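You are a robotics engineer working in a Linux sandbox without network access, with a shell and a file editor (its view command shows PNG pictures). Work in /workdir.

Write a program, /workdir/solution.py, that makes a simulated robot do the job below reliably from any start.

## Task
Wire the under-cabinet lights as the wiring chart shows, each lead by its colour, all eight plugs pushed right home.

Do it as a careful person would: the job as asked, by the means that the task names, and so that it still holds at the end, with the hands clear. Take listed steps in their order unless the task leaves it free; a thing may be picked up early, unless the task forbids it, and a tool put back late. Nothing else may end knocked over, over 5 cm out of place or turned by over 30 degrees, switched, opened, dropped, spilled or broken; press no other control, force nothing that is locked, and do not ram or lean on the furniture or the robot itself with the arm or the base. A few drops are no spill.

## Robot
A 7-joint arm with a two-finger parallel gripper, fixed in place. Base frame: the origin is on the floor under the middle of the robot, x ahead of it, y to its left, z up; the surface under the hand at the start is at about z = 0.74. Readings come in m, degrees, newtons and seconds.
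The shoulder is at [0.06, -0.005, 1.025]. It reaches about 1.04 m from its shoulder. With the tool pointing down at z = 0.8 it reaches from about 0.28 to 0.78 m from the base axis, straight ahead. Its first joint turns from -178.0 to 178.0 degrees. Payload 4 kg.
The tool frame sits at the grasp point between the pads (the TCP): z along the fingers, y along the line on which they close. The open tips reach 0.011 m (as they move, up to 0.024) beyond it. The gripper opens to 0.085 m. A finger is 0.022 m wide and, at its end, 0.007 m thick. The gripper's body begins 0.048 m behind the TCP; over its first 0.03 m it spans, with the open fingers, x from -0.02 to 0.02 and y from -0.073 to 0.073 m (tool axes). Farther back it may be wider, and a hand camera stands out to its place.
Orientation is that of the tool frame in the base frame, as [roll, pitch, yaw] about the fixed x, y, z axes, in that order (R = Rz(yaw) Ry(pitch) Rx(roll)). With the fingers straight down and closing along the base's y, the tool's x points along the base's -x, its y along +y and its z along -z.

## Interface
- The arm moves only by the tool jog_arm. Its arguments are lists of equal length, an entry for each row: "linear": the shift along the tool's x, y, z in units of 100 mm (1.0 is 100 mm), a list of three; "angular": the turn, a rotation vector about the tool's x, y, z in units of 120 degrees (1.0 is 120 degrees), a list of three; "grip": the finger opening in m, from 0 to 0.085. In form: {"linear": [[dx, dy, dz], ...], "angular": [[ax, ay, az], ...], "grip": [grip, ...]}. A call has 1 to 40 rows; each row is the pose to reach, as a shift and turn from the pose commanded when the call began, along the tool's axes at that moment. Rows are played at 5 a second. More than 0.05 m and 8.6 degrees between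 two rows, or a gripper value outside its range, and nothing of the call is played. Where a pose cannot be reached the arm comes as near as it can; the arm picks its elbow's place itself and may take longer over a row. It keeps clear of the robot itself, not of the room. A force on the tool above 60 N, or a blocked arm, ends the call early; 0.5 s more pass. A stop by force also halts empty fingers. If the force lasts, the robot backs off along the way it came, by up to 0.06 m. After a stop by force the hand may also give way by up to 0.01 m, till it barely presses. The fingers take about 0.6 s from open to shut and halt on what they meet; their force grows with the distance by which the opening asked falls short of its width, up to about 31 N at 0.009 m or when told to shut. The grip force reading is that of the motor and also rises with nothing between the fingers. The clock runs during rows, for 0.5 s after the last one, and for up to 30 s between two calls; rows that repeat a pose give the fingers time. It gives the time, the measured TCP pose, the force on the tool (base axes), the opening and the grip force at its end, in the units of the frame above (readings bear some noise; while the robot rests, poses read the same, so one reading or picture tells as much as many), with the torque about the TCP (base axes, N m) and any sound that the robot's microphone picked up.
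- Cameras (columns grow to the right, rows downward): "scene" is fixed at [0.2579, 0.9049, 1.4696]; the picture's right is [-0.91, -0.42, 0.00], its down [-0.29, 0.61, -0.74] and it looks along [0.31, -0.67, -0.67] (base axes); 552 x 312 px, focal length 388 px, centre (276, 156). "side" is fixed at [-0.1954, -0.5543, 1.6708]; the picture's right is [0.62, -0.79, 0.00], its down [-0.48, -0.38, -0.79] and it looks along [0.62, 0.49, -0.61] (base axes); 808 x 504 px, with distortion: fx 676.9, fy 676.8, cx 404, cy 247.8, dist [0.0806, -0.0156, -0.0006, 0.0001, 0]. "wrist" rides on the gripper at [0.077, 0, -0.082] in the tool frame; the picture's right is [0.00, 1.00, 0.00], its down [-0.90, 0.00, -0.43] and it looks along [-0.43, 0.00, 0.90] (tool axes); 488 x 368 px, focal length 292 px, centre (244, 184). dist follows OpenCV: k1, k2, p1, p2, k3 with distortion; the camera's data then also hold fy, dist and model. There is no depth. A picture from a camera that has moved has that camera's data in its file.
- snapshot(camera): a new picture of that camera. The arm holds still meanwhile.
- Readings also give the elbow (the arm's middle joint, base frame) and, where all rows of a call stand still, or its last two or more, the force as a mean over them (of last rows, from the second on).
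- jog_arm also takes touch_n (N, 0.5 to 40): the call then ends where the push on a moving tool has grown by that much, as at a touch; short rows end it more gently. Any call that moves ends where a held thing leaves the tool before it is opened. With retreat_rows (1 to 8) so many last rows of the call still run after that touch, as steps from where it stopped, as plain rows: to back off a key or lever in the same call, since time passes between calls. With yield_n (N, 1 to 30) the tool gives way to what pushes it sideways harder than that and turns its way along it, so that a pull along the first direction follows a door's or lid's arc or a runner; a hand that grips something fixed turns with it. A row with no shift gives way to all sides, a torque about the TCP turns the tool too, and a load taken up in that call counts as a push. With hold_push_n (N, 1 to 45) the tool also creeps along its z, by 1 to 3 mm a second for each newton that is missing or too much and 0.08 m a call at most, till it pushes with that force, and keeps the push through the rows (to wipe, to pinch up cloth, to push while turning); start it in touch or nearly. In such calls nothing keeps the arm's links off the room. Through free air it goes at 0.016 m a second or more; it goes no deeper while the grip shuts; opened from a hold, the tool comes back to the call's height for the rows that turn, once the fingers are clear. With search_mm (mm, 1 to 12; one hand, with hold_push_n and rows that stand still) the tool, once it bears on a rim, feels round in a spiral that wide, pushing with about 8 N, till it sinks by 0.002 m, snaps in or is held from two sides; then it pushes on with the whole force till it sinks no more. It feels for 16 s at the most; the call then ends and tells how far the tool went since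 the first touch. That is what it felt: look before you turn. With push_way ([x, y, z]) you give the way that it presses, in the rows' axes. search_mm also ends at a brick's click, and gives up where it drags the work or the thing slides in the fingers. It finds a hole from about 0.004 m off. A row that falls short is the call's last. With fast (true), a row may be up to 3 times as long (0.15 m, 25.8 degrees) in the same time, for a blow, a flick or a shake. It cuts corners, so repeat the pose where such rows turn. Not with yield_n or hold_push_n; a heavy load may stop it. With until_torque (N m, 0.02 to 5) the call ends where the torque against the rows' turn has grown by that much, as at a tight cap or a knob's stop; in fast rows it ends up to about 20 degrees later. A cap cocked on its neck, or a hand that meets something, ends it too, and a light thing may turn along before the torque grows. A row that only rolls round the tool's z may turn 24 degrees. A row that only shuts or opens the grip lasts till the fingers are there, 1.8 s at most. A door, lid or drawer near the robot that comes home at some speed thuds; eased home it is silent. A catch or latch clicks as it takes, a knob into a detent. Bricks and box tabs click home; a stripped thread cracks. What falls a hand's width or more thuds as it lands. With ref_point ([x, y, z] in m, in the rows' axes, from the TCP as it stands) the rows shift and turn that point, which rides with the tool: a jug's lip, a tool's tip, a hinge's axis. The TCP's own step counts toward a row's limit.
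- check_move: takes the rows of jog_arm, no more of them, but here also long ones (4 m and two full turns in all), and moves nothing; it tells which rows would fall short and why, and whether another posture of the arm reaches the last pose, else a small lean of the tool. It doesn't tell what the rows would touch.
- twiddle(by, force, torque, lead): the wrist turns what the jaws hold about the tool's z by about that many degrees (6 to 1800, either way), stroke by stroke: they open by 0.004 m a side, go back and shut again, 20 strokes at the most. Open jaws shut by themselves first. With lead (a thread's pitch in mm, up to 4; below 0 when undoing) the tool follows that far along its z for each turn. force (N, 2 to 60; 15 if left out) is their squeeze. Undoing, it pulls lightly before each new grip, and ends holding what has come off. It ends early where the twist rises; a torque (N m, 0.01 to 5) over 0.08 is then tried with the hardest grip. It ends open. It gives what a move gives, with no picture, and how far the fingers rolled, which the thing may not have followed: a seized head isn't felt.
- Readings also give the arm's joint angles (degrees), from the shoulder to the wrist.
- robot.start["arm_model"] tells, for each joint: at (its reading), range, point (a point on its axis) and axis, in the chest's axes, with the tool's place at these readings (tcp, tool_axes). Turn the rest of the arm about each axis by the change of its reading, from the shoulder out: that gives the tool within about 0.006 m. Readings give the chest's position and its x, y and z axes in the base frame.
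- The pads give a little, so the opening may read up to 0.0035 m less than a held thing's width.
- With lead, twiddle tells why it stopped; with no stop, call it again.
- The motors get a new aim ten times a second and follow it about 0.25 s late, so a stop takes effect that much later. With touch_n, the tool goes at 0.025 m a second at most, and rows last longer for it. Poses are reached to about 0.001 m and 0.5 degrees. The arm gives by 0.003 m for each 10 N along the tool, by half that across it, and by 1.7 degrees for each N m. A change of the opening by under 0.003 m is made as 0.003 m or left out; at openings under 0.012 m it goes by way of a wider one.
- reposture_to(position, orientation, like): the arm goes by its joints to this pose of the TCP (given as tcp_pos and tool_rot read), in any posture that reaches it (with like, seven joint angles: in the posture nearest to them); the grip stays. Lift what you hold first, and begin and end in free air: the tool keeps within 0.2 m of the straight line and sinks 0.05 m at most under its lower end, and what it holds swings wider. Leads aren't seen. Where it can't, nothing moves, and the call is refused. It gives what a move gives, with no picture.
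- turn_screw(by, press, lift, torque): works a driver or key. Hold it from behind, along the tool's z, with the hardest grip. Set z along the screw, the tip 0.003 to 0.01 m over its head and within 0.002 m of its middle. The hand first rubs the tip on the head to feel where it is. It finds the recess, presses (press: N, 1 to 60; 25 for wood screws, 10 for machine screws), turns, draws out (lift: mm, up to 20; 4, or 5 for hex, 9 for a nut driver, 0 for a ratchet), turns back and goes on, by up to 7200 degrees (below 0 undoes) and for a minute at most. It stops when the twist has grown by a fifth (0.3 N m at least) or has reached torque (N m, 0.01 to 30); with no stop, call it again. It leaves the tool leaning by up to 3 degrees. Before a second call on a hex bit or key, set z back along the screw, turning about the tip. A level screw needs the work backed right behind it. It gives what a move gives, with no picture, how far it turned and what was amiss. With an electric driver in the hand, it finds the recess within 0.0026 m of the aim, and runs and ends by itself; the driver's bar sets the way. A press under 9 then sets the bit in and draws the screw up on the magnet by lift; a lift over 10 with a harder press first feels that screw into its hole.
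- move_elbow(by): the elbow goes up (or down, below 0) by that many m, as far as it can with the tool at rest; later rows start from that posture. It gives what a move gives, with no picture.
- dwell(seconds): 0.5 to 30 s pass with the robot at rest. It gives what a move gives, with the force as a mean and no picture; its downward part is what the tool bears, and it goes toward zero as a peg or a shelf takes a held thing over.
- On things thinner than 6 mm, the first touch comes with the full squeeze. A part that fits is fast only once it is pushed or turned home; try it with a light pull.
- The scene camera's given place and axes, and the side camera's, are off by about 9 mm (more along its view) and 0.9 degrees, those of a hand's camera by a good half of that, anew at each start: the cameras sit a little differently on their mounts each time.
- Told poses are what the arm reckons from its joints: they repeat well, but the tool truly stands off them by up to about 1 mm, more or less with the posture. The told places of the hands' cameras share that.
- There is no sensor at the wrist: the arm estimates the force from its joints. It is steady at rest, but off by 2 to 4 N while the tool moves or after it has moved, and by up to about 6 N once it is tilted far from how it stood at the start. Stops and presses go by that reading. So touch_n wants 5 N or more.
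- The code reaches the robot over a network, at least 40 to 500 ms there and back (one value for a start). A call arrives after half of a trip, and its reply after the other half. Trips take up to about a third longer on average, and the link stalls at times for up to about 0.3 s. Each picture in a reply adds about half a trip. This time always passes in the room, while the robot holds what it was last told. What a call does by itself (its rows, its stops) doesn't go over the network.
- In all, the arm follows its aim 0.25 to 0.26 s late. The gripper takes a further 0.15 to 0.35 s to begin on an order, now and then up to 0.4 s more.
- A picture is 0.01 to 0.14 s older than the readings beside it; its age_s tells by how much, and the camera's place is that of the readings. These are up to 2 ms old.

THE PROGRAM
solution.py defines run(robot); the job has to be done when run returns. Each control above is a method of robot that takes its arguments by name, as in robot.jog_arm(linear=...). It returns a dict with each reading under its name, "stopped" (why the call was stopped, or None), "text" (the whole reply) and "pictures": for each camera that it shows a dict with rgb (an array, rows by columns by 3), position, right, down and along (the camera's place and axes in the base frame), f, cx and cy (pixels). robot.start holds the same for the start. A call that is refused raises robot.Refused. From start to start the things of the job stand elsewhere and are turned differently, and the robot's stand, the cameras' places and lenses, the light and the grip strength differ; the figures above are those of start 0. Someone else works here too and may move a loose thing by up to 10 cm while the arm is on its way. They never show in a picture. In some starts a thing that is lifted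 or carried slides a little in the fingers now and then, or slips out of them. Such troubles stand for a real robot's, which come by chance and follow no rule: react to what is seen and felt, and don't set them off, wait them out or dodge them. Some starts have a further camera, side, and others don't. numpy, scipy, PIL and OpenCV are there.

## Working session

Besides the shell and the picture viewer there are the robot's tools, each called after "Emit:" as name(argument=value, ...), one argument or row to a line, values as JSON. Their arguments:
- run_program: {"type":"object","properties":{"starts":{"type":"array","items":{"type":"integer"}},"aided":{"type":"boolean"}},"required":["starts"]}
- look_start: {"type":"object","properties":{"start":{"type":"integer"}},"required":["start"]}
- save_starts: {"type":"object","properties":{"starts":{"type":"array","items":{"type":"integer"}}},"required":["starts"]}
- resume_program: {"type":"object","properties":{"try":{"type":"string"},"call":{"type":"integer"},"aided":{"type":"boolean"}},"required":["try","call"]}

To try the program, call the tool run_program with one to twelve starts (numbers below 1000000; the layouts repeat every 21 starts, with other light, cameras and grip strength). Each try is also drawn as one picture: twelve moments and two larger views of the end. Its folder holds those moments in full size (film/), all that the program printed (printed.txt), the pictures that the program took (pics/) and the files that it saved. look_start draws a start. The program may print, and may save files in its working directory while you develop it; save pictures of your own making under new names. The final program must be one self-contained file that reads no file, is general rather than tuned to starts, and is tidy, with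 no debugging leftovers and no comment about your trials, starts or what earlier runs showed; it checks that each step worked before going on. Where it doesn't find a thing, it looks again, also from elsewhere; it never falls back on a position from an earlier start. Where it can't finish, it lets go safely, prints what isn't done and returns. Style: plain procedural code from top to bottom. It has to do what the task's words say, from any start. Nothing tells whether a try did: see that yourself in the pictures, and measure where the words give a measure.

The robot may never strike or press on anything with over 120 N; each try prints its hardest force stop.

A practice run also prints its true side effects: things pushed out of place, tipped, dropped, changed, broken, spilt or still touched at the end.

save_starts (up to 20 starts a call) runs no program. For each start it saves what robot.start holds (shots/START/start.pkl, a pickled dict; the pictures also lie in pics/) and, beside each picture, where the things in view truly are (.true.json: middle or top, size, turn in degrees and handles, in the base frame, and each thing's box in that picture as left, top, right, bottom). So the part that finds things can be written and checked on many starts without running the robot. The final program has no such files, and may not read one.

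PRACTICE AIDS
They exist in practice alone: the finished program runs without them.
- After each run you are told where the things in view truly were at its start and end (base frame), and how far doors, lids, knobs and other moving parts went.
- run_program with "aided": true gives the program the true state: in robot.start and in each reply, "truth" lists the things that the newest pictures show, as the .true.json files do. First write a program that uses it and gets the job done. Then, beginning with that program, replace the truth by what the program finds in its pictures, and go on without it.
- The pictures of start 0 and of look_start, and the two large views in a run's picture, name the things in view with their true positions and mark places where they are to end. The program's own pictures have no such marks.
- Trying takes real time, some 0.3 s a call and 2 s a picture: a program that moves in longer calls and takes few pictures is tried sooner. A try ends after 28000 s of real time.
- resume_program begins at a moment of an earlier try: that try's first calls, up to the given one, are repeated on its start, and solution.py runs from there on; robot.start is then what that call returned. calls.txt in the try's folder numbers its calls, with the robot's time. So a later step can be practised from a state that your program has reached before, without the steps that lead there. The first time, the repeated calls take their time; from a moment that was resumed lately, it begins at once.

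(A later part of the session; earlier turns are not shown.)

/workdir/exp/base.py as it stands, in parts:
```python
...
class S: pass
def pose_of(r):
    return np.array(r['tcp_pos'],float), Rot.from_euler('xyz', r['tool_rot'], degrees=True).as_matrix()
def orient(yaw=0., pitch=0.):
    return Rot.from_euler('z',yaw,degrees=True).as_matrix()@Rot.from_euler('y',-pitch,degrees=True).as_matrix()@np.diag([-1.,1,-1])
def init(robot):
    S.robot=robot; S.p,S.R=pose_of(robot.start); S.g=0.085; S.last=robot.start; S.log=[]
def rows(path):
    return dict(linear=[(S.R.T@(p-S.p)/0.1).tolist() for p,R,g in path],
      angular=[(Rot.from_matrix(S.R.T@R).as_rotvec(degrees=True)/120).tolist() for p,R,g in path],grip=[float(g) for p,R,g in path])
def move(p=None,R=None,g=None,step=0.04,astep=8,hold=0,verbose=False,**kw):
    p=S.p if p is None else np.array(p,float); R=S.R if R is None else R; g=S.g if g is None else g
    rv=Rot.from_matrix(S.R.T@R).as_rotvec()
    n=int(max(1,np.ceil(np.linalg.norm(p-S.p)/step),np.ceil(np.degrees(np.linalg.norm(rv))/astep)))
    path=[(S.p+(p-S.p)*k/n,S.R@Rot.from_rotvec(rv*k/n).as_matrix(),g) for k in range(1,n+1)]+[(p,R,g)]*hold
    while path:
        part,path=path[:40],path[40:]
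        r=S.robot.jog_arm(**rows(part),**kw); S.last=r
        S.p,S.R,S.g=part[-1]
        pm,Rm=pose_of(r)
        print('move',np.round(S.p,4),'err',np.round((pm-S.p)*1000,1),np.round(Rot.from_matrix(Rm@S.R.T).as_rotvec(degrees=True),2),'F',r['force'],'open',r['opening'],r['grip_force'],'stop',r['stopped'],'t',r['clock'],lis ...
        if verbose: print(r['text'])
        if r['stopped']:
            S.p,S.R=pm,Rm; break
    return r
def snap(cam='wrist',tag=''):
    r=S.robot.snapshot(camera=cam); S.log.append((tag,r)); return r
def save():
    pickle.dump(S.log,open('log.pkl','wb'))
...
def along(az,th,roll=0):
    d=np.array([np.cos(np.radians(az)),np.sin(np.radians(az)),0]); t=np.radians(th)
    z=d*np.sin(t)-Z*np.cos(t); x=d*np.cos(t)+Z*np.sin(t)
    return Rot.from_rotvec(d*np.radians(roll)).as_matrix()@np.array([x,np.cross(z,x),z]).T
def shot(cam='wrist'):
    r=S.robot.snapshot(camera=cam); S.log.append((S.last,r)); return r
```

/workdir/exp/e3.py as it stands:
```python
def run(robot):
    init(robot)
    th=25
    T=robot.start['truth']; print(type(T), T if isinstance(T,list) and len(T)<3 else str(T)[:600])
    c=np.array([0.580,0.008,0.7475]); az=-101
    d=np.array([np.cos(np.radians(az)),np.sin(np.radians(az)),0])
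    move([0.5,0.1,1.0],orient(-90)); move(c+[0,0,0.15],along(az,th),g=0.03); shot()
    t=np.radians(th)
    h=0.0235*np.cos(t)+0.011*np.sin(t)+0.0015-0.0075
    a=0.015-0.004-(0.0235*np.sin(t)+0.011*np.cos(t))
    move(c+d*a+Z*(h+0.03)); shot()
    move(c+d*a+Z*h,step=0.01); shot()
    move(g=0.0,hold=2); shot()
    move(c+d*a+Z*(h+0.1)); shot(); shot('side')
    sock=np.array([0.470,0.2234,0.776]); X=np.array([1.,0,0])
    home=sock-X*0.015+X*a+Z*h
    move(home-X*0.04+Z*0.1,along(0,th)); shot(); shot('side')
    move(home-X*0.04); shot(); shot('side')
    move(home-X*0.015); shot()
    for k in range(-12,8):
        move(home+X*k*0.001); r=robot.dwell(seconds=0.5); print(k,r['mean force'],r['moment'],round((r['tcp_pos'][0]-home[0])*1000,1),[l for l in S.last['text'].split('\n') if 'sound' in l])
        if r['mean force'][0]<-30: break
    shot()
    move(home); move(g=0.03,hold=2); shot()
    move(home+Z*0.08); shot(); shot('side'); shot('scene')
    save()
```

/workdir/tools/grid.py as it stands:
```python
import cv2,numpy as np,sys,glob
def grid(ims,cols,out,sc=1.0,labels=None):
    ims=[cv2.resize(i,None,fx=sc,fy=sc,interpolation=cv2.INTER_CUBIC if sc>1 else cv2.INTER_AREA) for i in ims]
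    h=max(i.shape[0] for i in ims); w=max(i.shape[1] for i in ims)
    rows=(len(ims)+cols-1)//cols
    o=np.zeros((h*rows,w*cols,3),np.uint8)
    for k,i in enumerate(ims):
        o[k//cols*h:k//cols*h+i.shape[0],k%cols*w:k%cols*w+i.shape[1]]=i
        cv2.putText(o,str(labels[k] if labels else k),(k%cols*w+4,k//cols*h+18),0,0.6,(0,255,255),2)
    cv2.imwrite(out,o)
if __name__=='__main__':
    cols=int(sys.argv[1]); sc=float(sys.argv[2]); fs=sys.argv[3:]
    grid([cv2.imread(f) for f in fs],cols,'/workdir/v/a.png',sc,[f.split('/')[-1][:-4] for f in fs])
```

Emit:
run_program(
  starts=[1],
  aided=true,
)

```text
start 1: the program ran to its end; ended at 60 s after 68 calls; force stops 0; side effects: none; picture: runs/005_start1/film.png
truly, at the start (base frame, m): black lead middle [0.626, 0.31, 0.744]; black plug middle [0.611, 0.497, 0.747], turned -89.0 degrees; black plug middle [0.555, 0.146, 0.748], turned -135.0 degrees; red lead middle [0.617, 0.15, 0.743]; red plug middle [0.575, 0.398, 0.747], turned 114.0 degrees; red plug middle [0.66, -0.099, 0.747], turned -101.0 degrees; blue lead middle [0.636, 0.295, 0.744]; blue plug middle [0.654, 0.586, 0.747], turned -29.0 degrees; blue plug middle [0.58, 0.008, 0.747], turned -123.0 degrees; white lead middle [0.716, 0.12, 0.743]; white plug middle [0.697, 0.382, 0.747], turned -82.0 degrees; white plug middle [0.734, -0.142, 0.747], turned -88.0 degrees
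truly, at the end (base frame, m): black lead middle [0.626, 0.31, 0.744]; black plug middle [0.611, 0.497, 0.747], turned -89.0 degrees; black plug middle [0.555, 0.146, 0.748], turned -135.0 degrees; red lead middle [0.617, 0.15, 0.743]; red plug middle [0.575, 0.398, 0.747], turned 114.0 degrees; red plug middle [0.66, -0.099, 0.747], turned -101.0 degrees; blue lead middle [0.636, 0.295, 0.744]; blue plug middle [0.654, 0.586, 0.747], turned -29.0 degrees; blue plug middle [0.58, 0.008, 0.747], turned -123.0 degrees; white lead middle [0.716, 0.12, 0.743]; white plug middle [0.697, 0.382, 0.747], turned -82.0 degrees; white plug middle [0.734, -0.142, 0.747], turned -88.0 degrees; wiring chart middle [0.841, 0.306, 0.873], turned -86.0 degrees
.1, -0.13, -0.19] 114.4 []
move [0.4431 0.2234 0.7959] err [ 116.7 -216.4  -10.4] [   6.23   -6.34 -126.81] F [-0.4, -0.8, 0.0] open 0.0 31.4 stop None t 35.6 []
-3 [-0.21, -0.77, 0.03] [-0.02, -0.1, -0.24] 113.8 []
move [0.4441 0.2234 0.7959] err [ 115.2 -217.3  -10.5] [   6.23   -6.34 -126.81] F [0.4, -0.4, 0.0] open 0.0 31.7 stop None t 37.5 []
-2 [0.45, -0.34, 0.04] [-0.05, 0.02, -0.3] 113.4 []
move [0.4451 0.2234 0.7959] err [ 112.7 -217.3  -10.3] [   6.23   -6.34 -126.81] F [0.2, -1.1, 0.3] open 0.0 31.6 stop None t 39.4 []
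-1 [0.37, -0.65, 0.38] [-0.01, -0.05, -0.23] 112.6 []
move [0.4461 0.2234 0.7959] err [ 111.8 -218.7  -10.7] [   6.23   -6.35 -126.91] F [0.6, -0.3, -0.3] open 0.0 31.4 stop None t 41.2 []
0 [0.68, -0.33, -0.25] [-0.06, 0.06, -0.28] 111.9 []
move [0.4471 0.2234 0.7959] err [ 110.3 -219.2  -10.9] [   6.23   -6.35 -126.91] F [0.3, -0.9, -0.8] open 0.0 31.6 stop None t 43.1 []
1 [0.32, -0.83, -0.86] [-0.05, 0.08, -0.27] 111.4 []
move [0.4481 0.2234 0.7959] err [ 108.7 -220.3  -10.6] [   6.23   -6.35 -126.91] F [0.0, -0.6, -1.0] open 0.0 31.4 stop None t 45.0 []
2 [0.01, -0.65, -1.14] [0.04, -0.01, -0.21] 110.8 []
move [0.4491 0.2234 0.7959] err [ 107.2 -220.8  -10.8] [   6.23   -6.34 -126.81] F [-0.1, -0.7, -0.7] open 0.0 31.4 stop None t 46.8 []
3 [0.01, -0.67, -0.72] [0.04, 0.07, -0.18] 110.3 []
move [0.4501 0.2234 0.7959] err [ 104.7 -221.2  -10.8] [   6.23   -6.34 -126.81] F [-0.1, -0.9, -0.3] open 0.0 31.0 stop None t 48.7 []
4 [0.0, -0.74, -0.36] [0.05, 0.05, -0.18] 108.9 []
move [0.4511 0.2234 0.7959] err [ 103.4 -222.2  -10.7] [   6.23   -6.34 -126.81] F [-0.2, -0.8, -0.6] open 0.0 31.7 stop None t 50.6 []
5 [-0.26, -0.66, -0.66] [0.0, 0.04, -0.18] 108.5 []
move [0.4521 0.2234 0.7959] err [ 101.7 -222.9  -10.9] [   6.23   -6.34 -126.81] F [-0.2, -1.2, -1.2] open 0.0 31.2 stop None t 52.4 []
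6 [-0.13, -1.1, -1.07] [0.05, 0.04, -0.16] 107.9 []
move [0.4531 0.2234 0.7959] err [ 100.3 -223.7  -10.7] [   6.23   -6.34 -126.81] F [0.3, -1.2, -0.3] open 0.0 31.6 stop None t 54.3 []
7 [0.25, -1.22, -0.34] [0.11, 0.11, -0.15] 107.4 []
move [0.4461 0.2234 0.7959] err [ 111.3 -218.4  -10.4] [   6.11   -6.4  -126.91] F [-0.8, -3.1, -1.2] open 0.0 31.5 stop None t 56.3 []
move [0.4461 0.2234 0.7959] err [ 111.3 -218.3  -10.5] [   6.23   -6.35 -126.91] F [-0.9, -3.1, -1.2] open 0.03 0.1 stop None t 57.9 []
move [0.4461 0.2234 0.8759] err [ 102.4 -215.1  -10.3] [   6.23   -6.35 -126.91] F [-0.6, -0.4, -1.0] open 0.03 0.0 stop None t 59.2 []
```

```bash
cd /workdir; head -12 runs/005_start1/printed.txt | cut -c1-700
```

```text
<class 'list'> [{'name': 'black lead', 'centre': [0.626, 0.31, 0.744], 'corners': [[0.617, 0.475, 0.748], [0.617, 0.475, 0.748], [0.571, 0.163, 0.748], [0.571, 0.163, 0.748]], 'top_z': 0.748}, {'name': 'black plug', 'centre': [0.611, 0.497, 0.747], 'size': [0.015, 0.015, 0.05], 'yaw': -89.0, 'tilt': 90, 'foot_top_z': [0.74, 0.755]}, {'name': 'black plug', 'centre': [0.555, 0.146, 0.748], 'size': [0.015, 0.015, 0.05], 'yaw': -135.0, 'tilt': 90, 'foot_top_z': [0.74, 0.755]}, {'name': 'red lead', 'centre': [0.617, 0.15, 0.743], 'corners': [[0.656, -0.077, 0.747], [0.578, 0.376, 0.747], [0.578, 0.376, 0.747], [0
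move [0.5 0.1 1. ] err [ 0.5 -0.2 -0.3] [-0.2 -0.1 -0.1] F [-0.3, 0.3, -0.7] open 0.0852 0.0 stop None t 3.1 []
move [0.58   0.008  0.8975] err [-14.5  16.3  18.2] [ -0.52  -6.51 -29.95] F [-0.1, -0.7, -0.5] open 0.0308 0.0 stop None t 7.9 []
move [0.5817 0.0167 0.7974] err [ 0.3 11.2 19.1] [ -0.71  -6.49 -29.4 ] F [-0.4, -0.4, 0.6] open 0.0308 0.1 stop None t 9.3 []
move [0.5817 0.0167 0.7674] err [ 3.   9.6 19.5] [ -0.62  -6.54 -29.4 ] F [-0.7, -0.6, -0.7] open 0.0308 0.1 stop None t 10.8 []
move [0.5817 0.0167 0.7674] err [ 3.   9.7 19.3] [ -0.53  -6.59 -29.41] F [-0.6, -0.7, -0.9] open 0.0 31.1 stop None t 12.5 []
move [0.5817 0.0167 0.8674] err [-7.3 14.  19.1] [ -0.44  -6.64 -29.41] F [-0.8, -1.6, -0.7] open 0.0 31.1 stop None t 14.0 []
move [0.4061 0.2234 0.8959] err [ 164.4 -182.2  -10.1] [   6.23   -6.34 -126.81] F [0.2, -1.4, -0.7] open 0.0 31.6 stop None t 15.2 []
move [0.4061 0.2234 0.7959] err [ 175.3 -185.4   -9.8] [   6.     -6.44 -126.8 ] F [0.8, -0.7, -0.5] open 0.0 31.0 stop None t 16.6 []
move [0.4311 0.2234 0.7959] err [ 136.  -206.7   -9.6] [   6.23   -6.35 -126.91] F [0.4, -1.1, -0.3] open 0.0 31.9 stop None t 17.9 []
move [0.4341 0.2234 0.7959] err [ 130.9 -208.5  -10.3] [   6.23   -6.34 -126.81] F [0.4, -1.5, -0.8] open 0.0 31.3 stop None t 18.8 []
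-12 [0.39, -1.3, -0.77] [0.02, 0.07, -0.27] 119.1 []
```

```bash
cd /workdir; python3 - <<'E'
s=open('exp/base.py').read()
a=s.index('def move('); b=s.index('def snap(')
s=s[:a]+'''R0=np.diag([1.,-1,-1])
def split(R,near):
    ax=np.cross([0,0,-1.],R[:,2]); n=np.linalg.norm(ax)
    tilt=ax/max(n,1e-9)*np.arctan2(n,-R[2,2])
    x=Rot.from_rotvec(-tilt).apply(R[:,0]); psi=np.arctan2(x[1],x[0])
    return tilt,near+(psi-near+np.pi)%(2*np.pi)-np.pi
def join(tilt,psi): return (Rot.from_rotvec(tilt)*Rot.from_rotvec([0,0,psi])).as_matrix()@R0
def azim(p,R):
    w=p-0.31*R[:,2]; return np.arctan2(w[1],w[0]-0.06)
def move(p=None,R=None,g=None,step=0.04,astep=7.5,hold=0,verbose=False,quiet=False,**kw):
    p=S.p if p is None else np.array(p,float); g=S.g if g is None else g
    t0,s0=split(S.R,azim(S.p,S.R)+np.radians(S.last['joint angles'][6]))
    t1,s1=(t0,s0) if R is None else split(R,azim(p,R))
    R=join(t1,s1)
    n=int(max(1,np.ceil(np.linalg.norm(p-S.p)/step),np.ceil(np.degrees(np.hypot(s1-s0,np.linalg.norm(t1-t0)))/astep)))
    path=[(S.p+(p-S.p)*k/n,join(t0+(t1-t0)*k/n,s0+(s1-s0)*k/n),g) for k in range(1,n+1)]+[(p,R,g)]*hold
    while path:
        part,path=path[:20],path[20:]
        r=S.robot.jog_arm(**rows(part),**kw); S.last=r
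        S.p,S.R,S.g=part[-1]
        pm,Rm=pose_of(r)
        if not quiet: print('move',np.round(S.p,4),'err',np.round((pm-S.p)*1000,1),np.round(Rot.from_matrix(Rm@S.R.T).as_rotvec(degrees=True),1),'F',r['force'],'open',r['opening'],r['grip_force'],'J',np.round(r['joint angles']).astype(int),'t',r['clock'])
        if verbose: print(r['text'])
        else:
            for l in r['text'].split('\\n'):
                if l.split(':')[0] not in ('clock','tcp_pos','tool_rot','force','moment','opening','grip_force','joint angles','elbow','chest position','chest axes','mean force',"joints allow a turn about the tool's z of"): print('   >>',l)
        if r['stopped'] or np.linalg.norm(pm-S.p)>0.012:
            S.p,S.R=pm,Rm; break
    return r
'''+s[b:]
open('exp/base.py','w').write(s)
s=open('exp/e3.py').read()
s=s.replace("    T=robot.start['truth']; print(type(T), T if isinstance(T,list) and len(T)<3 else str(T)[:600])\n","").replace("move([0.5,0.1,1.0],orient(-90)); ","move([0.5,0.1,1.0],along(0,0)); ").replace("move(home+X*k*0.001);","move(home+X*k*0.001,quiet=True);").replace(",[l for l in S.last['text'].split('\\n') if 'sound' in l]",",np.round((np.array(r['tcp_pos'])-home)[1:]*1000,1)")
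open('exp/e3.py','w').write(s)
E
cat exp/base.py exp/e3.py > solution.py
```

```text
(no output)
```

Emit:
run_program(
  starts=[1],
  aided=true,
)

```text
start 1: the program ran to its end; ended at 64 s after 69 calls; force stops 0; side effects: none; picture: runs/006_start1/film.png
truly, at the start (base frame, m): black lead middle [0.626, 0.31, 0.744]; black plug middle [0.611, 0.497, 0.747], turned -89.0 degrees; black plug middle [0.555, 0.146, 0.748], turned -135.0 degrees; red lead middle [0.617, 0.15, 0.743]; red plug middle [0.575, 0.398, 0.747], turned 114.0 degrees; red plug middle [0.66, -0.099, 0.747], turned -101.0 degrees; blue lead middle [0.636, 0.295, 0.744]; blue plug middle [0.654, 0.586, 0.747], turned -29.0 degrees; blue plug middle [0.58, 0.008, 0.747], turned -123.0 degrees; white lead middle [0.716, 0.12, 0.743]; white plug middle [0.697, 0.382, 0.747], turned -82.0 degrees; white plug middle [0.734, -0.142, 0.747], turned -88.0 degrees
truly, at the end (base frame, m): black lead middle [0.588, 0.316, 0.745]; black plug middle [0.615, 0.504, 0.747], turned 141.0 degrees; black plug middle [0.541, 0.129, 0.747], turned 10.0 degrees; red lead middle [0.617, 0.15, 0.743]; red plug middle [0.575, 0.398, 0.747], turned 67.0 degrees; red plug middle [0.66, -0.099, 0.747], turned -113.0 degrees; blue lead middle [0.546, 0.336, 0.764]; blue plug middle [0.655, 0.56, 0.747], turned -124.0 degrees; blue plug middle [0.454, 0.224, 0.775], turned 3.0 degrees; white lead middle [0.716, 0.12, 0.743]; white plug middle [0.697, 0.382, 0.747], turned -82.0 degrees; white plug middle [0.734, -0.142, 0.747], turned -88.0 degrees; wiring chart middle [0.841, 0.306, 0.873], turned -86.0 degrees
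 err [0.6 0.3 0.4] [0.  0.1 0.3] F [-0.4, -0.9, -0.8] open 0.0308 0.0 J [ 44  67  59  82 -33  62 -88] t 12.3
move [0.5817 0.0167 0.7674] err [ 0.2  0.3 -0.3] [ 0.   0.1 -0. ] F [-0.4, -1.4, -0.8] open 0.0152 38.8 J [ 44  67  59  82 -33  62 -88] t 14.0
move [0.5817 0.0167 0.8674] err [ 0.  -0.4  0.2] [ 0.   0.2 -0.1] F [0.8, -0.1, -0.6] open 0.0152 39.2 J [ 45  59  64  78 -28  72 -87] t 15.3
move [0.4061 0.2234 0.8959] err [-0.3  0.  -0. ] [ 0.  -0.2  0.1] F [-0.5, -1.1, -0.4] open 0.0148 38.4 J [ 86  22  52 128  -4  18 -36] t 19.2
move [0.4061 0.2234 0.7959] err [ 0.  -0.3  0.3] [ 0.1 -0.1  0. ] F [-0.4, -0.6, 0.4] open 0.0148 38.6 J [ 68  35  31 133 -12  -2 -34] t 20.7
move [0.4311 0.2234 0.7959] err [0.1 0.5 0.1] [-0.  0. -0.] F [-0.4, -0.3, -0.7] open 0.0148 38.9 J [ 64  36  29 130 -10  -1 -32] t 21.8
-12 [-1.19, -0.63, -0.49] [0.02, -0.53, -0.05] -11.8 [-0.1 -0. ]
-11 [-1.34, -0.01, -0.51] [-0.07, -0.47, -0.12] -11.0 [-0.7 -0.1]
-10 [-1.08, -0.34, -0.93] [0.03, -0.36, 0.01] -9.8 [-0.3 -0. ]
-9 [-1.37, -0.45, -1.07] [0.02, -0.36, 0.02] -9.8 [-0.3 -0. ]
-8 [-3.2, -0.21, -1.26] [0.0, -0.28, 0.01] -9.4 [-0.1 -0.7]
-7 [-4.39, 0.74, -1.53] [-0.05, -0.19, -0.02] -9.1 [-0.2 -0.8]
-6 [-3.68, 0.32, -3.93] [-0.08, -0.24, -0.06] -7.6 [ 0.1 -1.4]
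-5 [-4.72, 0.85, -4.08] [-0.07, -0.21, -0.05] -7.5 [ 0.1 -1.4]
-4 [-5.26, 0.74, -3.46] [-0.07, -0.07, -0.08] -7.0 [ 0.1 -1.3]
-3 [-6.29, 0.72, -2.95] [-0.09, -0.06, -0.09] -6.9 [ 0.1 -1.2]
-2 [-6.1, 1.3, -3.48] [-0.06, 0.03, -0.11] -6.2 [ 0.1 -1.4]
-1 [-7.87, 0.63, -2.67] [-0.1, 0.02, -0.15] -5.8 [ 0.2 -1.3]
0 [-9.42, 1.16, -2.44] [-0.06, -0.02, -0.15] -5.3 [ 0.  -1.3]
1 [-9.94, 1.25, -2.33] [-0.03, -0.02, -0.12] -5.3 [ 0.  -1.3]
2 [-11.5, 1.02, -1.77] [-0.05, -0.01, -0.14] -4.7 [ 0.2 -1.2]
3 [-12.42, 1.03, -1.5] [-0.06, 0.0, -0.15] -4.6 [ 0.2 -1.2]
4 [-13.68, 1.82, -1.51] [-0.03, 0.01, -0.11] -4.3 [ 0.1 -1.2]
   >> heard: snap
5 [-11.26, 0.23, -2.59] [0.11, 0.11, -0.04] -1.3 [ 0.1 -1.2]
6 [-11.53, -1.07, -2.34] [0.23, 0.07, -0.03] -0.8 [ 0.  -1.5]
7 [-12.13, -1.24, -1.89] [0.26, 0.07, -0.05] -0.5 [ 0.1 -1.5]
move [0.4461 0.2234 0.7959] err [-0.7  0.  -1.7] [0.1 0.4 0.1] F [-2.4, -0.1, -6.8] open 0.0152 38.7 J [ 61  36  27 127  -9   0 -31] t 60.2
move [0.4461 0.2234 0.7959] err [-0.7  0.  -1.7] [0.1 0.4 0.1] F [-0.5, -1.6, -1.1] open 0.0296 0.1 J [ 61  36  27 127  -9   0 -31] t 62.6
move [0.4461 0.2234 0.8759] err [ 0.  -0.1  0.3] [-0.   0.1  0.2] F [-0.6, -0.6, -0.2] open 0.0296 0.0 J [ 71  26  40 124  -6  16 -31] t 63.7
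```

```bash
cd /workdir; python3 - <<'E'
import sys,glob,cv2; sys.path.insert(0,'tools')
from grid import grid
fs=sorted(glob.glob('runs/006_start1/pics/*.png'))[3:]
ims=[cv2.imread(f) for f in fs]
ims=[cv2.resize(i[100:,50:650],(488,329),interpolation=cv2.INTER_AREA) if 'side' in f else i[:,:488] for f,i in zip(fs,ims)]
grid(ims[:16],4,'v/a.png',1.0,[f.split('/')[-1][:-4] for f in fs])
E
```

```text
(no output)
```

View /workdir/v/a.png

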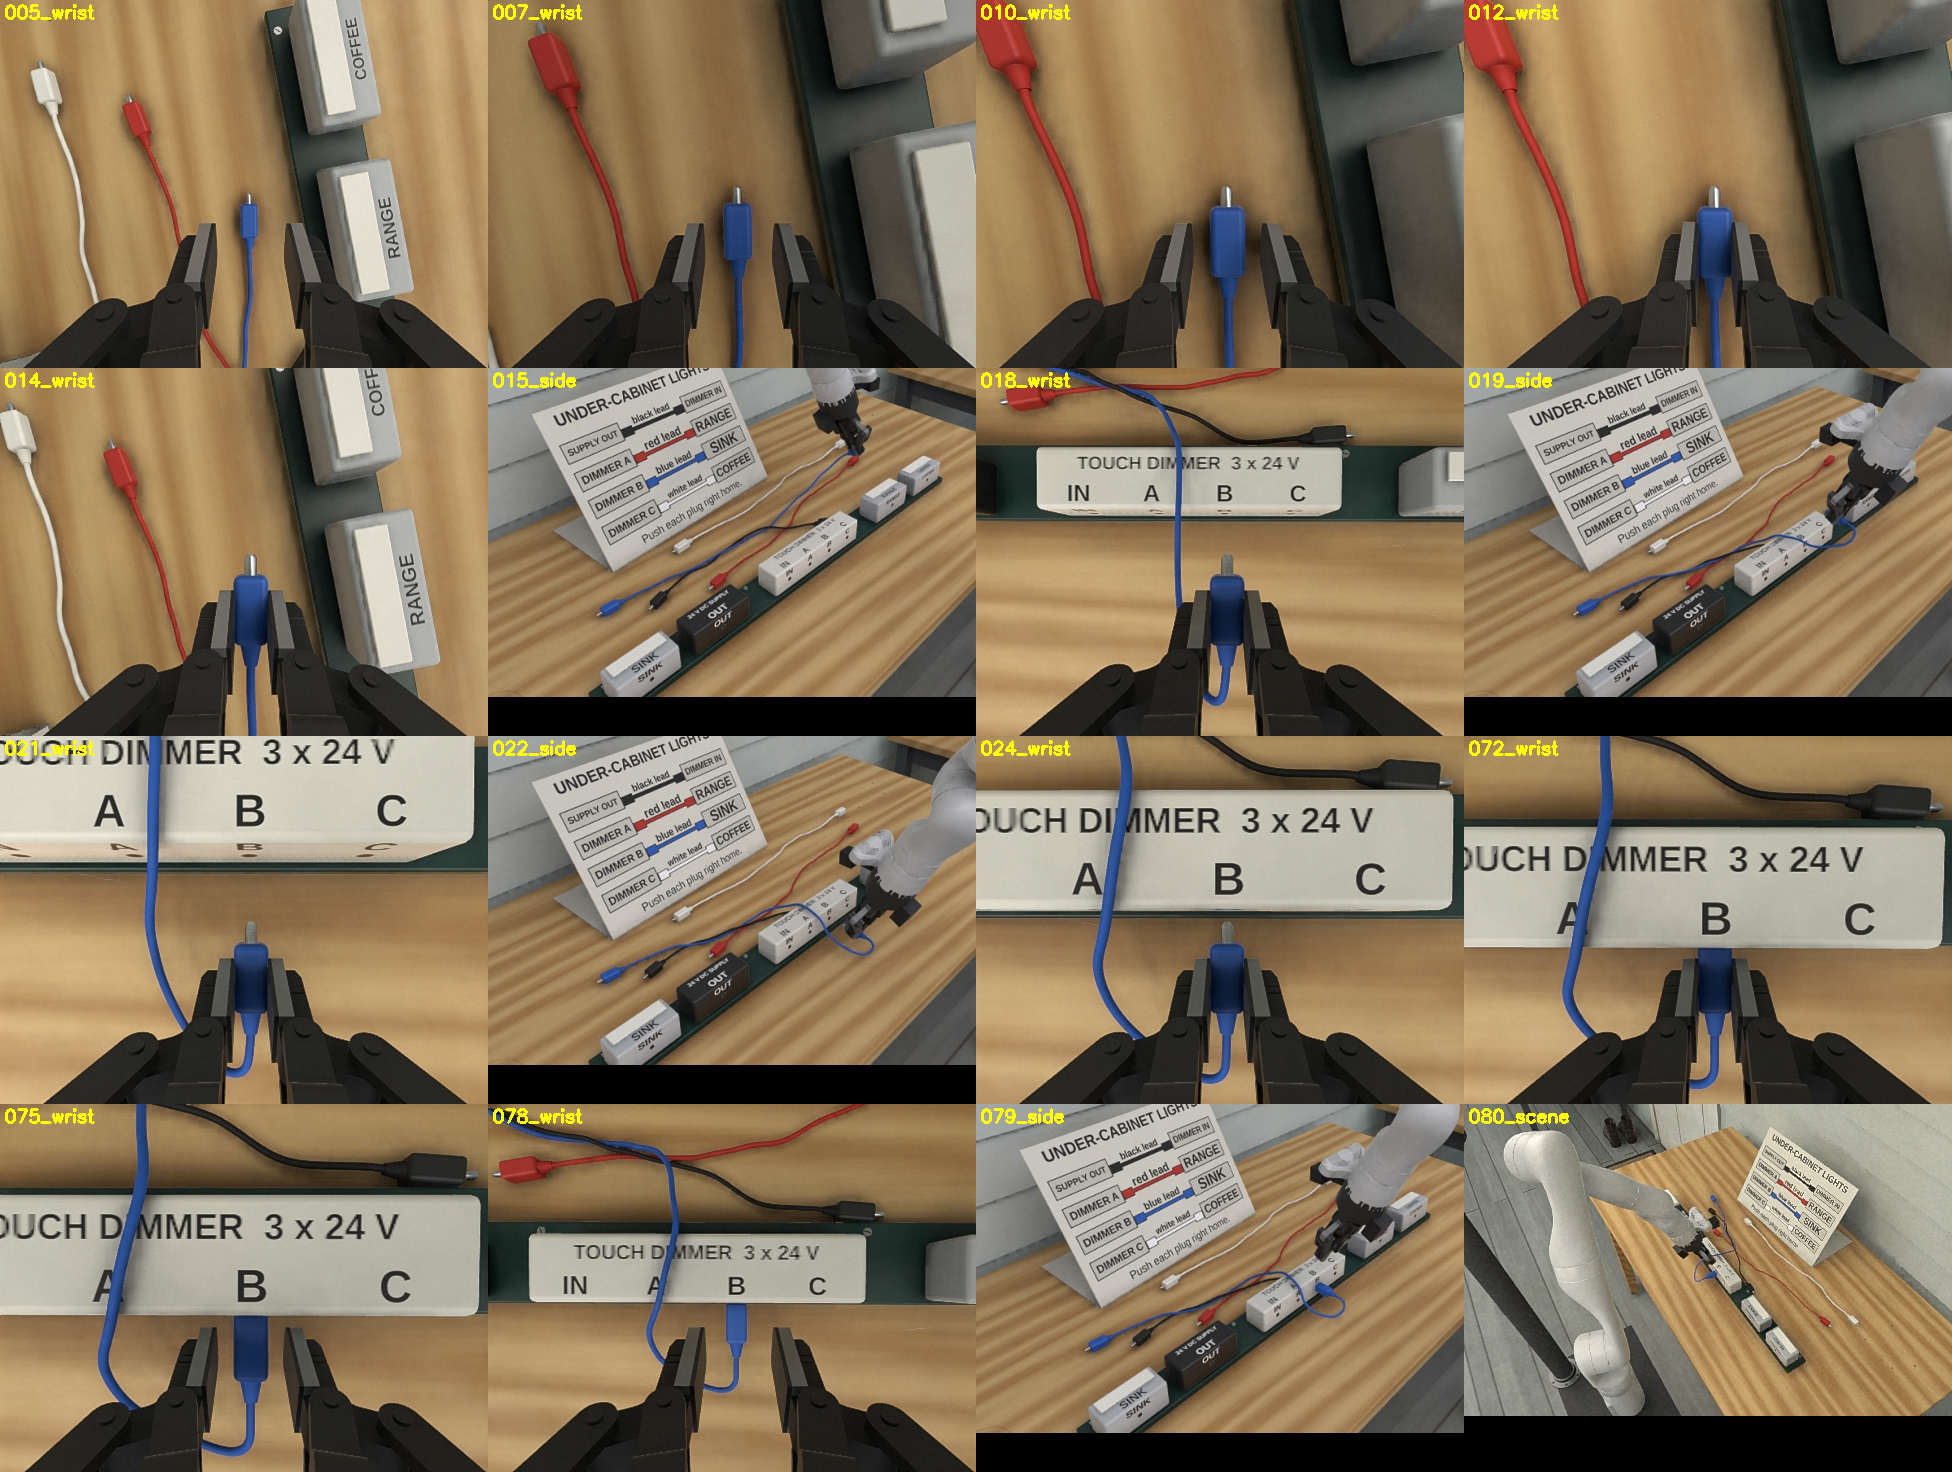

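```bash
cd /workdir; sed -n 14,24p runs/006_start1/calls.txt; cat > exp/e4.py <<'E'
def run(robot):
    init(robot); S.g=0.0
    th=25; t=np.radians(th)
    h=0.0235*np.cos(t)+0.011*np.sin(t)+0.0015-0.0075
    a=0.015-0.004-(0.0235*np.sin(t)+0.011*np.cos(t))
    sock=np.array([0.470,0.2234,0.776]); X=np.array([1.,0,0]);Y=np.array([0,1.,0])
    home=sock-X*0.015+X*a+Z*h
    for dy,dz in [(0,-1),(0,-2),(0,-3),(0,-4),(0,1),(0,2),(1,-1),(2,-1),(3,-1),(-1,-1),(-2,-1),(-3,-1)]:
        o=(Y*dy+Z*dz)*0.001
        move(home-X*0.016+o,quiet=True); p0=np.array(S.last['tcp_pos'])
        r=move(home-X*0.001+o,step=0.002,quiet=True,hold=2); print(dy,dz,np.round((p0-home)*1000,1),r['force'],np.round((np.array(r['tcp_pos'])-home)*1000,1))
        move(home-X*0.016+o,quiet=True,step=0.004)
    shot()
    for dy,dz in [(0,2.5),(0,-5),(3,2)]:
        o=(Y*dy+Z*dz)*0.001
        move(home-X*0.012+o,quiet=True)
        r=move(hold=4,hold_push_n=25,search_mm=6,push_way=(S.R.T@X).tolist(),verbose=True); print(r.keys())
        print(dy,dz,np.round((np.array(r['tcp_pos'])-home)*1000,1)); shot()
        S.p,S.R=pose_of(r)
        move(S.p-X*0.03,step=0.004); shot()
        S.p,S.R=pose_of(S.last); move(home-X*0.03,along(0,th))
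    save()
E
cat exp/base.py exp/e4.py > solution.py
```

```text
14 19.2 s jog_arm
15 19.3 s snapshot
16 19.4 s snapshot
17 20.7 s jog_arm
18 20.8 s snapshot
19 20.9 s snapshot
20 21.8 s jog_arm
21 21.8 s snapshot
22 22.7 s jog_arm
23 23.8 s dwell
24 24.6 s jog_arm
```

Emit:
resume_program(
  try="006_start1",
  call=20,
)

```text
start 1: the program ran to its end; ended at 102 s after 55 calls; force stops 0; side effects: blue led lead b is still touched; picture: runs/007_start1/film.png
truly, at the start (base frame, m): black lead middle [0.626, 0.31, 0.744]; black plug middle [0.611, 0.497, 0.747], turned -89.0 degrees; black plug middle [0.555, 0.146, 0.748], turned -135.0 degrees; red lead middle [0.617, 0.15, 0.743]; red plug middle [0.575, 0.398, 0.747], turned 114.0 degrees; red plug middle [0.66, -0.099, 0.747], turned -101.0 degrees; blue lead middle [0.636, 0.295, 0.744]; blue plug middle [0.654, 0.586, 0.747], turned -29.0 degrees; blue plug middle [0.58, 0.008, 0.747], turned -123.0 degrees; white lead middle [0.716, 0.12, 0.743]; white plug middle [0.697, 0.382, 0.747], turned -82.0 degrees; white plug middle [0.734, -0.142, 0.747], turned -88.0 degrees
truly, at the end (base frame, m): black lead middle [0.588, 0.315, 0.745]; black plug middle [0.615, 0.504, 0.747], turned 139.0 degrees; black plug middle [0.541, 0.129, 0.747], turned 16.0 degrees; red lead middle [0.617, 0.15, 0.743]; red plug middle [0.575, 0.398, 0.747], turned 88.0 degrees; red plug middle [0.66, -0.099, 0.747], turned -113.0 degrees; blue lead middle [0.539, 0.337, 0.765]; blue plug middle [0.655, 0.561, 0.747], turned -76.0 degrees; blue plug middle [0.425, 0.223, 0.776], turned -5.0 degrees; white lead middle [0.716, 0.12, 0.743]; white plug middle [0.697, 0.382, 0.747],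 turned -82.0 degrees; white plug middle [0.734, -0.142, 0.747], turned -88.0 degrees; wiring chart middle [0.841, 0.306, 0.873], turned -86.0 degrees

mean force: [-9.25, -0.62, 1.19]
moment: [0.08, -0.09, -0.21]
opening: 0.0152
grip_force: 39.0
joint angles: [59.1, 35.3, 26.2, 125.7, -9.1, 4.4, -29.8]
elbow: [0.191, 0.2069, 1.3669]
joints allow a turn about the tool's z of: [210.0, -290.0]
the tool went since the first touch: [0.0062, 0.0003, 0.0064]
chest position: [0.0001, -0.0, 1.0247]
chest axes: [[1.0, -0.0001, 0.0], [0.0001, 1.0, 0.0], [0.0, 0.0, 1.0]]
stopped in row 5: it sank and bears again, or is held from two sides; the commanded pose is now the measured one
dict_keys(['stopped', 'text', 'clock', 'tcp_pos', 'tool_rot', 'force', 'mean force', 'moment', 'opening', 'grip_force', 'joint angles', 'elbow', "joints allow a turn about the tool's z of", 'the tool went since the first touch', 'chest position', 'chest axes', 'stopped in row 5', 'pictures'])
0 -5 [-3.  -0.1  0.8]
move [0.4131 0.2233 0.7967] err [ 0.7  0.1 -0.3] [-0.1  0.2 -0. ] F [0.2, 0.1, -1.6] open 0.0152 38.5 J [ 64  34  28 130 -10   3 -32] t 94.1
move [0.4161 0.2234 0.7959] err [-0.3 -0.1  0.3] [0.2 0.1 0.1] F [-0.4, -0.5, -1.0] open 0.0152 38.3 J [ 66  35  30 132 -11  -2 -33] t 95.1
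move [0.4341 0.2264 0.7979] err [ 8.8 -2.6 -0.2] [-0.5  4.1 -0.3] F [-0.6, -0.8, -1.9] open 0.0148 39.3 J [ 58  35  26 124  -9   7 -30] t 98.9
clock: 98.9
tcp_pos: [0.4429, 0.2238, 0.7977]
tool_rot: [179.5, -20.9, -0.1]
force: [-0.6, -0.8, -1.9]
mean force: [-9.68, -1.77, 0.68]
moment: [0.03, 0.1, 0.0]
opening: 0.0148
grip_force: 39.3
joint angles: [58.4, 35.0, 25.9, 124.3, -9.4, 7.3, -29.9]
elbow: [0.1931, 0.2051, 1.3677]
joints allow a turn about the tool's z of: [210.0, -290.0]
the tool went since the first touch: [0.0057, -0.0018, 0.0006]
chest position: [0.0002, -0.0, 1.0247]
chest axes: [[1.0, -0.0001, 0.0], [0.0001, 1.0, 0.0], [0.0, 0.0, 1.0]]
stopped in row 5: it sank and bears again, or is held from two sides; the commanded pose is now the measured one
dict_keys(['stopped', 'text', 'clock', 'tcp_pos', 'tool_rot', 'force', 'mean force', 'moment', 'opening', 'grip_force', 'joint angles', 'elbow', "joints allow a turn about the tool's z of", 'the tool went since the first touch', 'chest position', 'chest axes', 'stopped in row 5', 'pictures'])
3 2 [-3.2  0.4  1.8]
move [0.4129 0.2238 0.7977] err [ 0.4 -0.1  0.1] [ 0.   0.1 -0. ] F [-0.1, -0.5, -1.2] open 0.0148 39.2 J [ 63  34  28 128 -10   5 -32] t 101.2
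move [0.4161 0.2234 0.7959] err [ 0.2 -0.2 -0.2] [-0.1 -0.1  0.2] F [-0.1, 0.2, -0.1] open 0.0148 38.5 J [ 67  35  30 132 -11  -2 -33] t 102.2
```

```bash
cd /workdir; grep -v -E "^(chest|elbow|joint|opening|grip_force|dict_keys|moment)" runs/007_start1/printed.txt | cut -c1-190 | head -52
```

```text
0 -1 [-15.8  -0.5  -1.2] [-8.7, 1.9, 0.6] [-5.9  0.  -2. ]
0 -2 [-15.9  -0.6  -2.2] [-9.1, 0.3, 1.0] [-5.9 -0.1 -2.4]
0 -3 [-15.8  -1.1  -2.8] [-9.6, 1.2, 2.7] [-5.8 -0.2 -2.2]
0 -4 [-15.8  -1.   -4. ] [-10.2, -0.1, 5.3] [-5.5 -0.2 -2.8]
0 1 [-15.6  -0.4   1.1] [-7.0, -0.3, -4.5] [-6.2  0.  -1.4]
0 2 [-15.2  -0.5   2.1] [-6.4, 0.9, -5.3] [-5.8 -0.3 -0.9]
1 -1 [-16.6  -0.1  -1.3] [-8.5, -2.0, 1.7] [-5.3  0.1 -1.3]
2 -1 [-15.8   2.   -1.5] [-9.0, -2.7, 2.7] [-5.2  0.1 -1.2]
3 -1 [-16.2   2.8  -1. ] [-8.7, -2.0, 2.8] [-5.4  0.2 -1.2]
-1 -1 [-16.3  -1.6  -0.4] [-8.9, 0.2, 2.1] [-5.6 -0.2 -1.2]
-2 -1 [-15.7  -2.   -0.9] [-9.1, 1.5, 1.1] [-5.8 -0.8 -1.1]
-3 -1 [-16.1  -3.7  -0.4] [-8.5, 3.0, -0.2] [-5.5 -0.7 -0.6]
move [0.4341 0.2234 0.7984] err [ 9.5 -0.6 -0.4] [-0.   5.1  0.6] F [-2.5, -0.6, -1.2] open 0.0152 38.8 J [ 56  34  24 124  -9   8 -28] t 83.0
clock: 83.0
tcp_pos: [0.4436, 0.2228, 0.798]
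tool_rot: [180.0, -19.9, 0.6]
force: [-2.5, -0.6, -1.2]
mean force: [-10.91, -0.67, 1.01]
the tool went since the first touch: [0.0062, 0.0007, 0.0004]
stopped in row 5: it sank and bears again, or is held from two sides; the commanded pose is now the measured one
0 2.5 [-2.5 -0.6  2.1]
move [0.4136 0.2228 0.798 ] err [ 0.1  0.5 -0.1] [-0.3 -0.  -0. ] F [-0.7, -1.3, -1.0] open 0.0152 39.0 J [ 61  33  26 128 -10   6 -30] t 85.3
move [0.4161 0.2234 0.7959] err [ 0.2 -0.4 -0.1] [-0.1  0.1 -0. ] F [-1.4, 0.6, -1.0] open 0.0152 38.2 J [ 66  35  30 132 -11  -2 -32] t 86.2
move [0.4341 0.2234 0.7909] err [ 9.  -0.1  5.8] [-0.4  2.7  0.5] F [-0.8, -0.5, 0.4] open 0.0152 39.0 J [ 59  35  26 126  -9   4 -30] t 91.8
clock: 91.8
tcp_pos: [0.4431, 0.2233, 0.7967]
tool_rot: [179.6, -22.3, 0.7]
force: [-0.8, -0.5, 0.4]
mean force: [-9.25, -0.62, 1.19]
the tool went since the first touch: [0.0062, 0.0003, 0.0064]
stopped in row 5: it sank and bears again, or is held from two sides; the commanded pose is now the measured one
0 -5 [-3.  -0.1  0.8]
move [0.4131 0.2233 0.7967] err [ 0.7  0.1 -0.3] [-0.1  0.2 -0. ] F [0.2, 0.1, -1.6] open 0.0152 38.5 J [ 64  34  28 130 -10   3 -32] t 94.1
move [0.4161 0.2234 0.7959] err [-0.3 -0.1  0.3] [0.2 0.1 0.1] F [-0.4, -0.5, -1.0] open 0.0152 38.3 J [ 66  35  30 132 -11  -2 -33] t 95.1
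move [0.4341 0.2264 0.7979] err [ 8.8 -2.6 -0.2] [-0.5  4.1 -0.3] F [-0.6, -0.8, -1.9] open 0.0148 39.3 J [ 58  35  26 124  -9   7 -30] t 98.9
clock: 98.9
tcp_pos: [0.4429, 0.2238, 0.7977]
tool_rot: [179.5, -20.9, -0.1]
force: [-0.6, -0.8, -1.9]
mean force: [-9.68, -1.77, 0.68]
the tool went since the first touch: [0.0057, -0.0018, 0.0006]
stopped in row 5: it sank and bears again, or is held from two sides; the commanded pose is now the measured one
3 2 [-3.2  0.4  1.8]
move [0.4129 0.2238 0.7977] err [ 0.4 -0.1  0.1] [ 0.   0.1 -0. ] F [-0.1, -0.5, -1.2] open 0.0148 39.2 J [ 63  34  28 128 -10   5 -32] t 101.2
move [0.4161 0.2234 0.7959] err [ 0.2 -0.2 -0.2] [-0.1 -0.1  0.2] F [-0.1, 0.2, -0.1] open 0.0148 38.5 J [ 67  35  30 132 -11  -2 -33] t 102.2
```

```bash
cd /workdir; cat > exp/e5.py <<'E'
def camat(c,R): return np.array(c)-R@np.array([0.077,0,-0.082])
def view(c,R):
    move(camat(c,R),R); shot()
def run(robot):
    init(robot)
    move([0.48,0.15,1.02],along(0,10))
    for y in (0.5,0.2,-0.1): view([0.6,y,1.1],along(0,25))
    view([0.5,0.13,1.0],along(90,10))
    for y in (-0.15,0.0,0.15,0.3,0.45,0.6):
        psi=min(180,np.degrees(np.arctan2(y,0.27))+160)
        view([0.36,y,0.94],along(psi,-20))
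    view([0.38,0.3,0.95],along(90,0))
    view([0.5,0.3,1.0],along(0,10))
    move([0.39,0.2,0.80],along(0,0)); shot()
    move(g=0.025,hold=3); shot()
    move([0.39,0.2,0.772])
    move([0.39,0.2,0.755],touch_n=5,step=0.002); shot()
    move([0.39,0.2,0.85])
    for t,r in S.log: r['pictures']['wrist']['rgb']=np.array(r['pictures']['wrist']['rgb'])
    save()
E
cat exp/base.py exp/e5.py > solution.py
```

```text
(no output)
```

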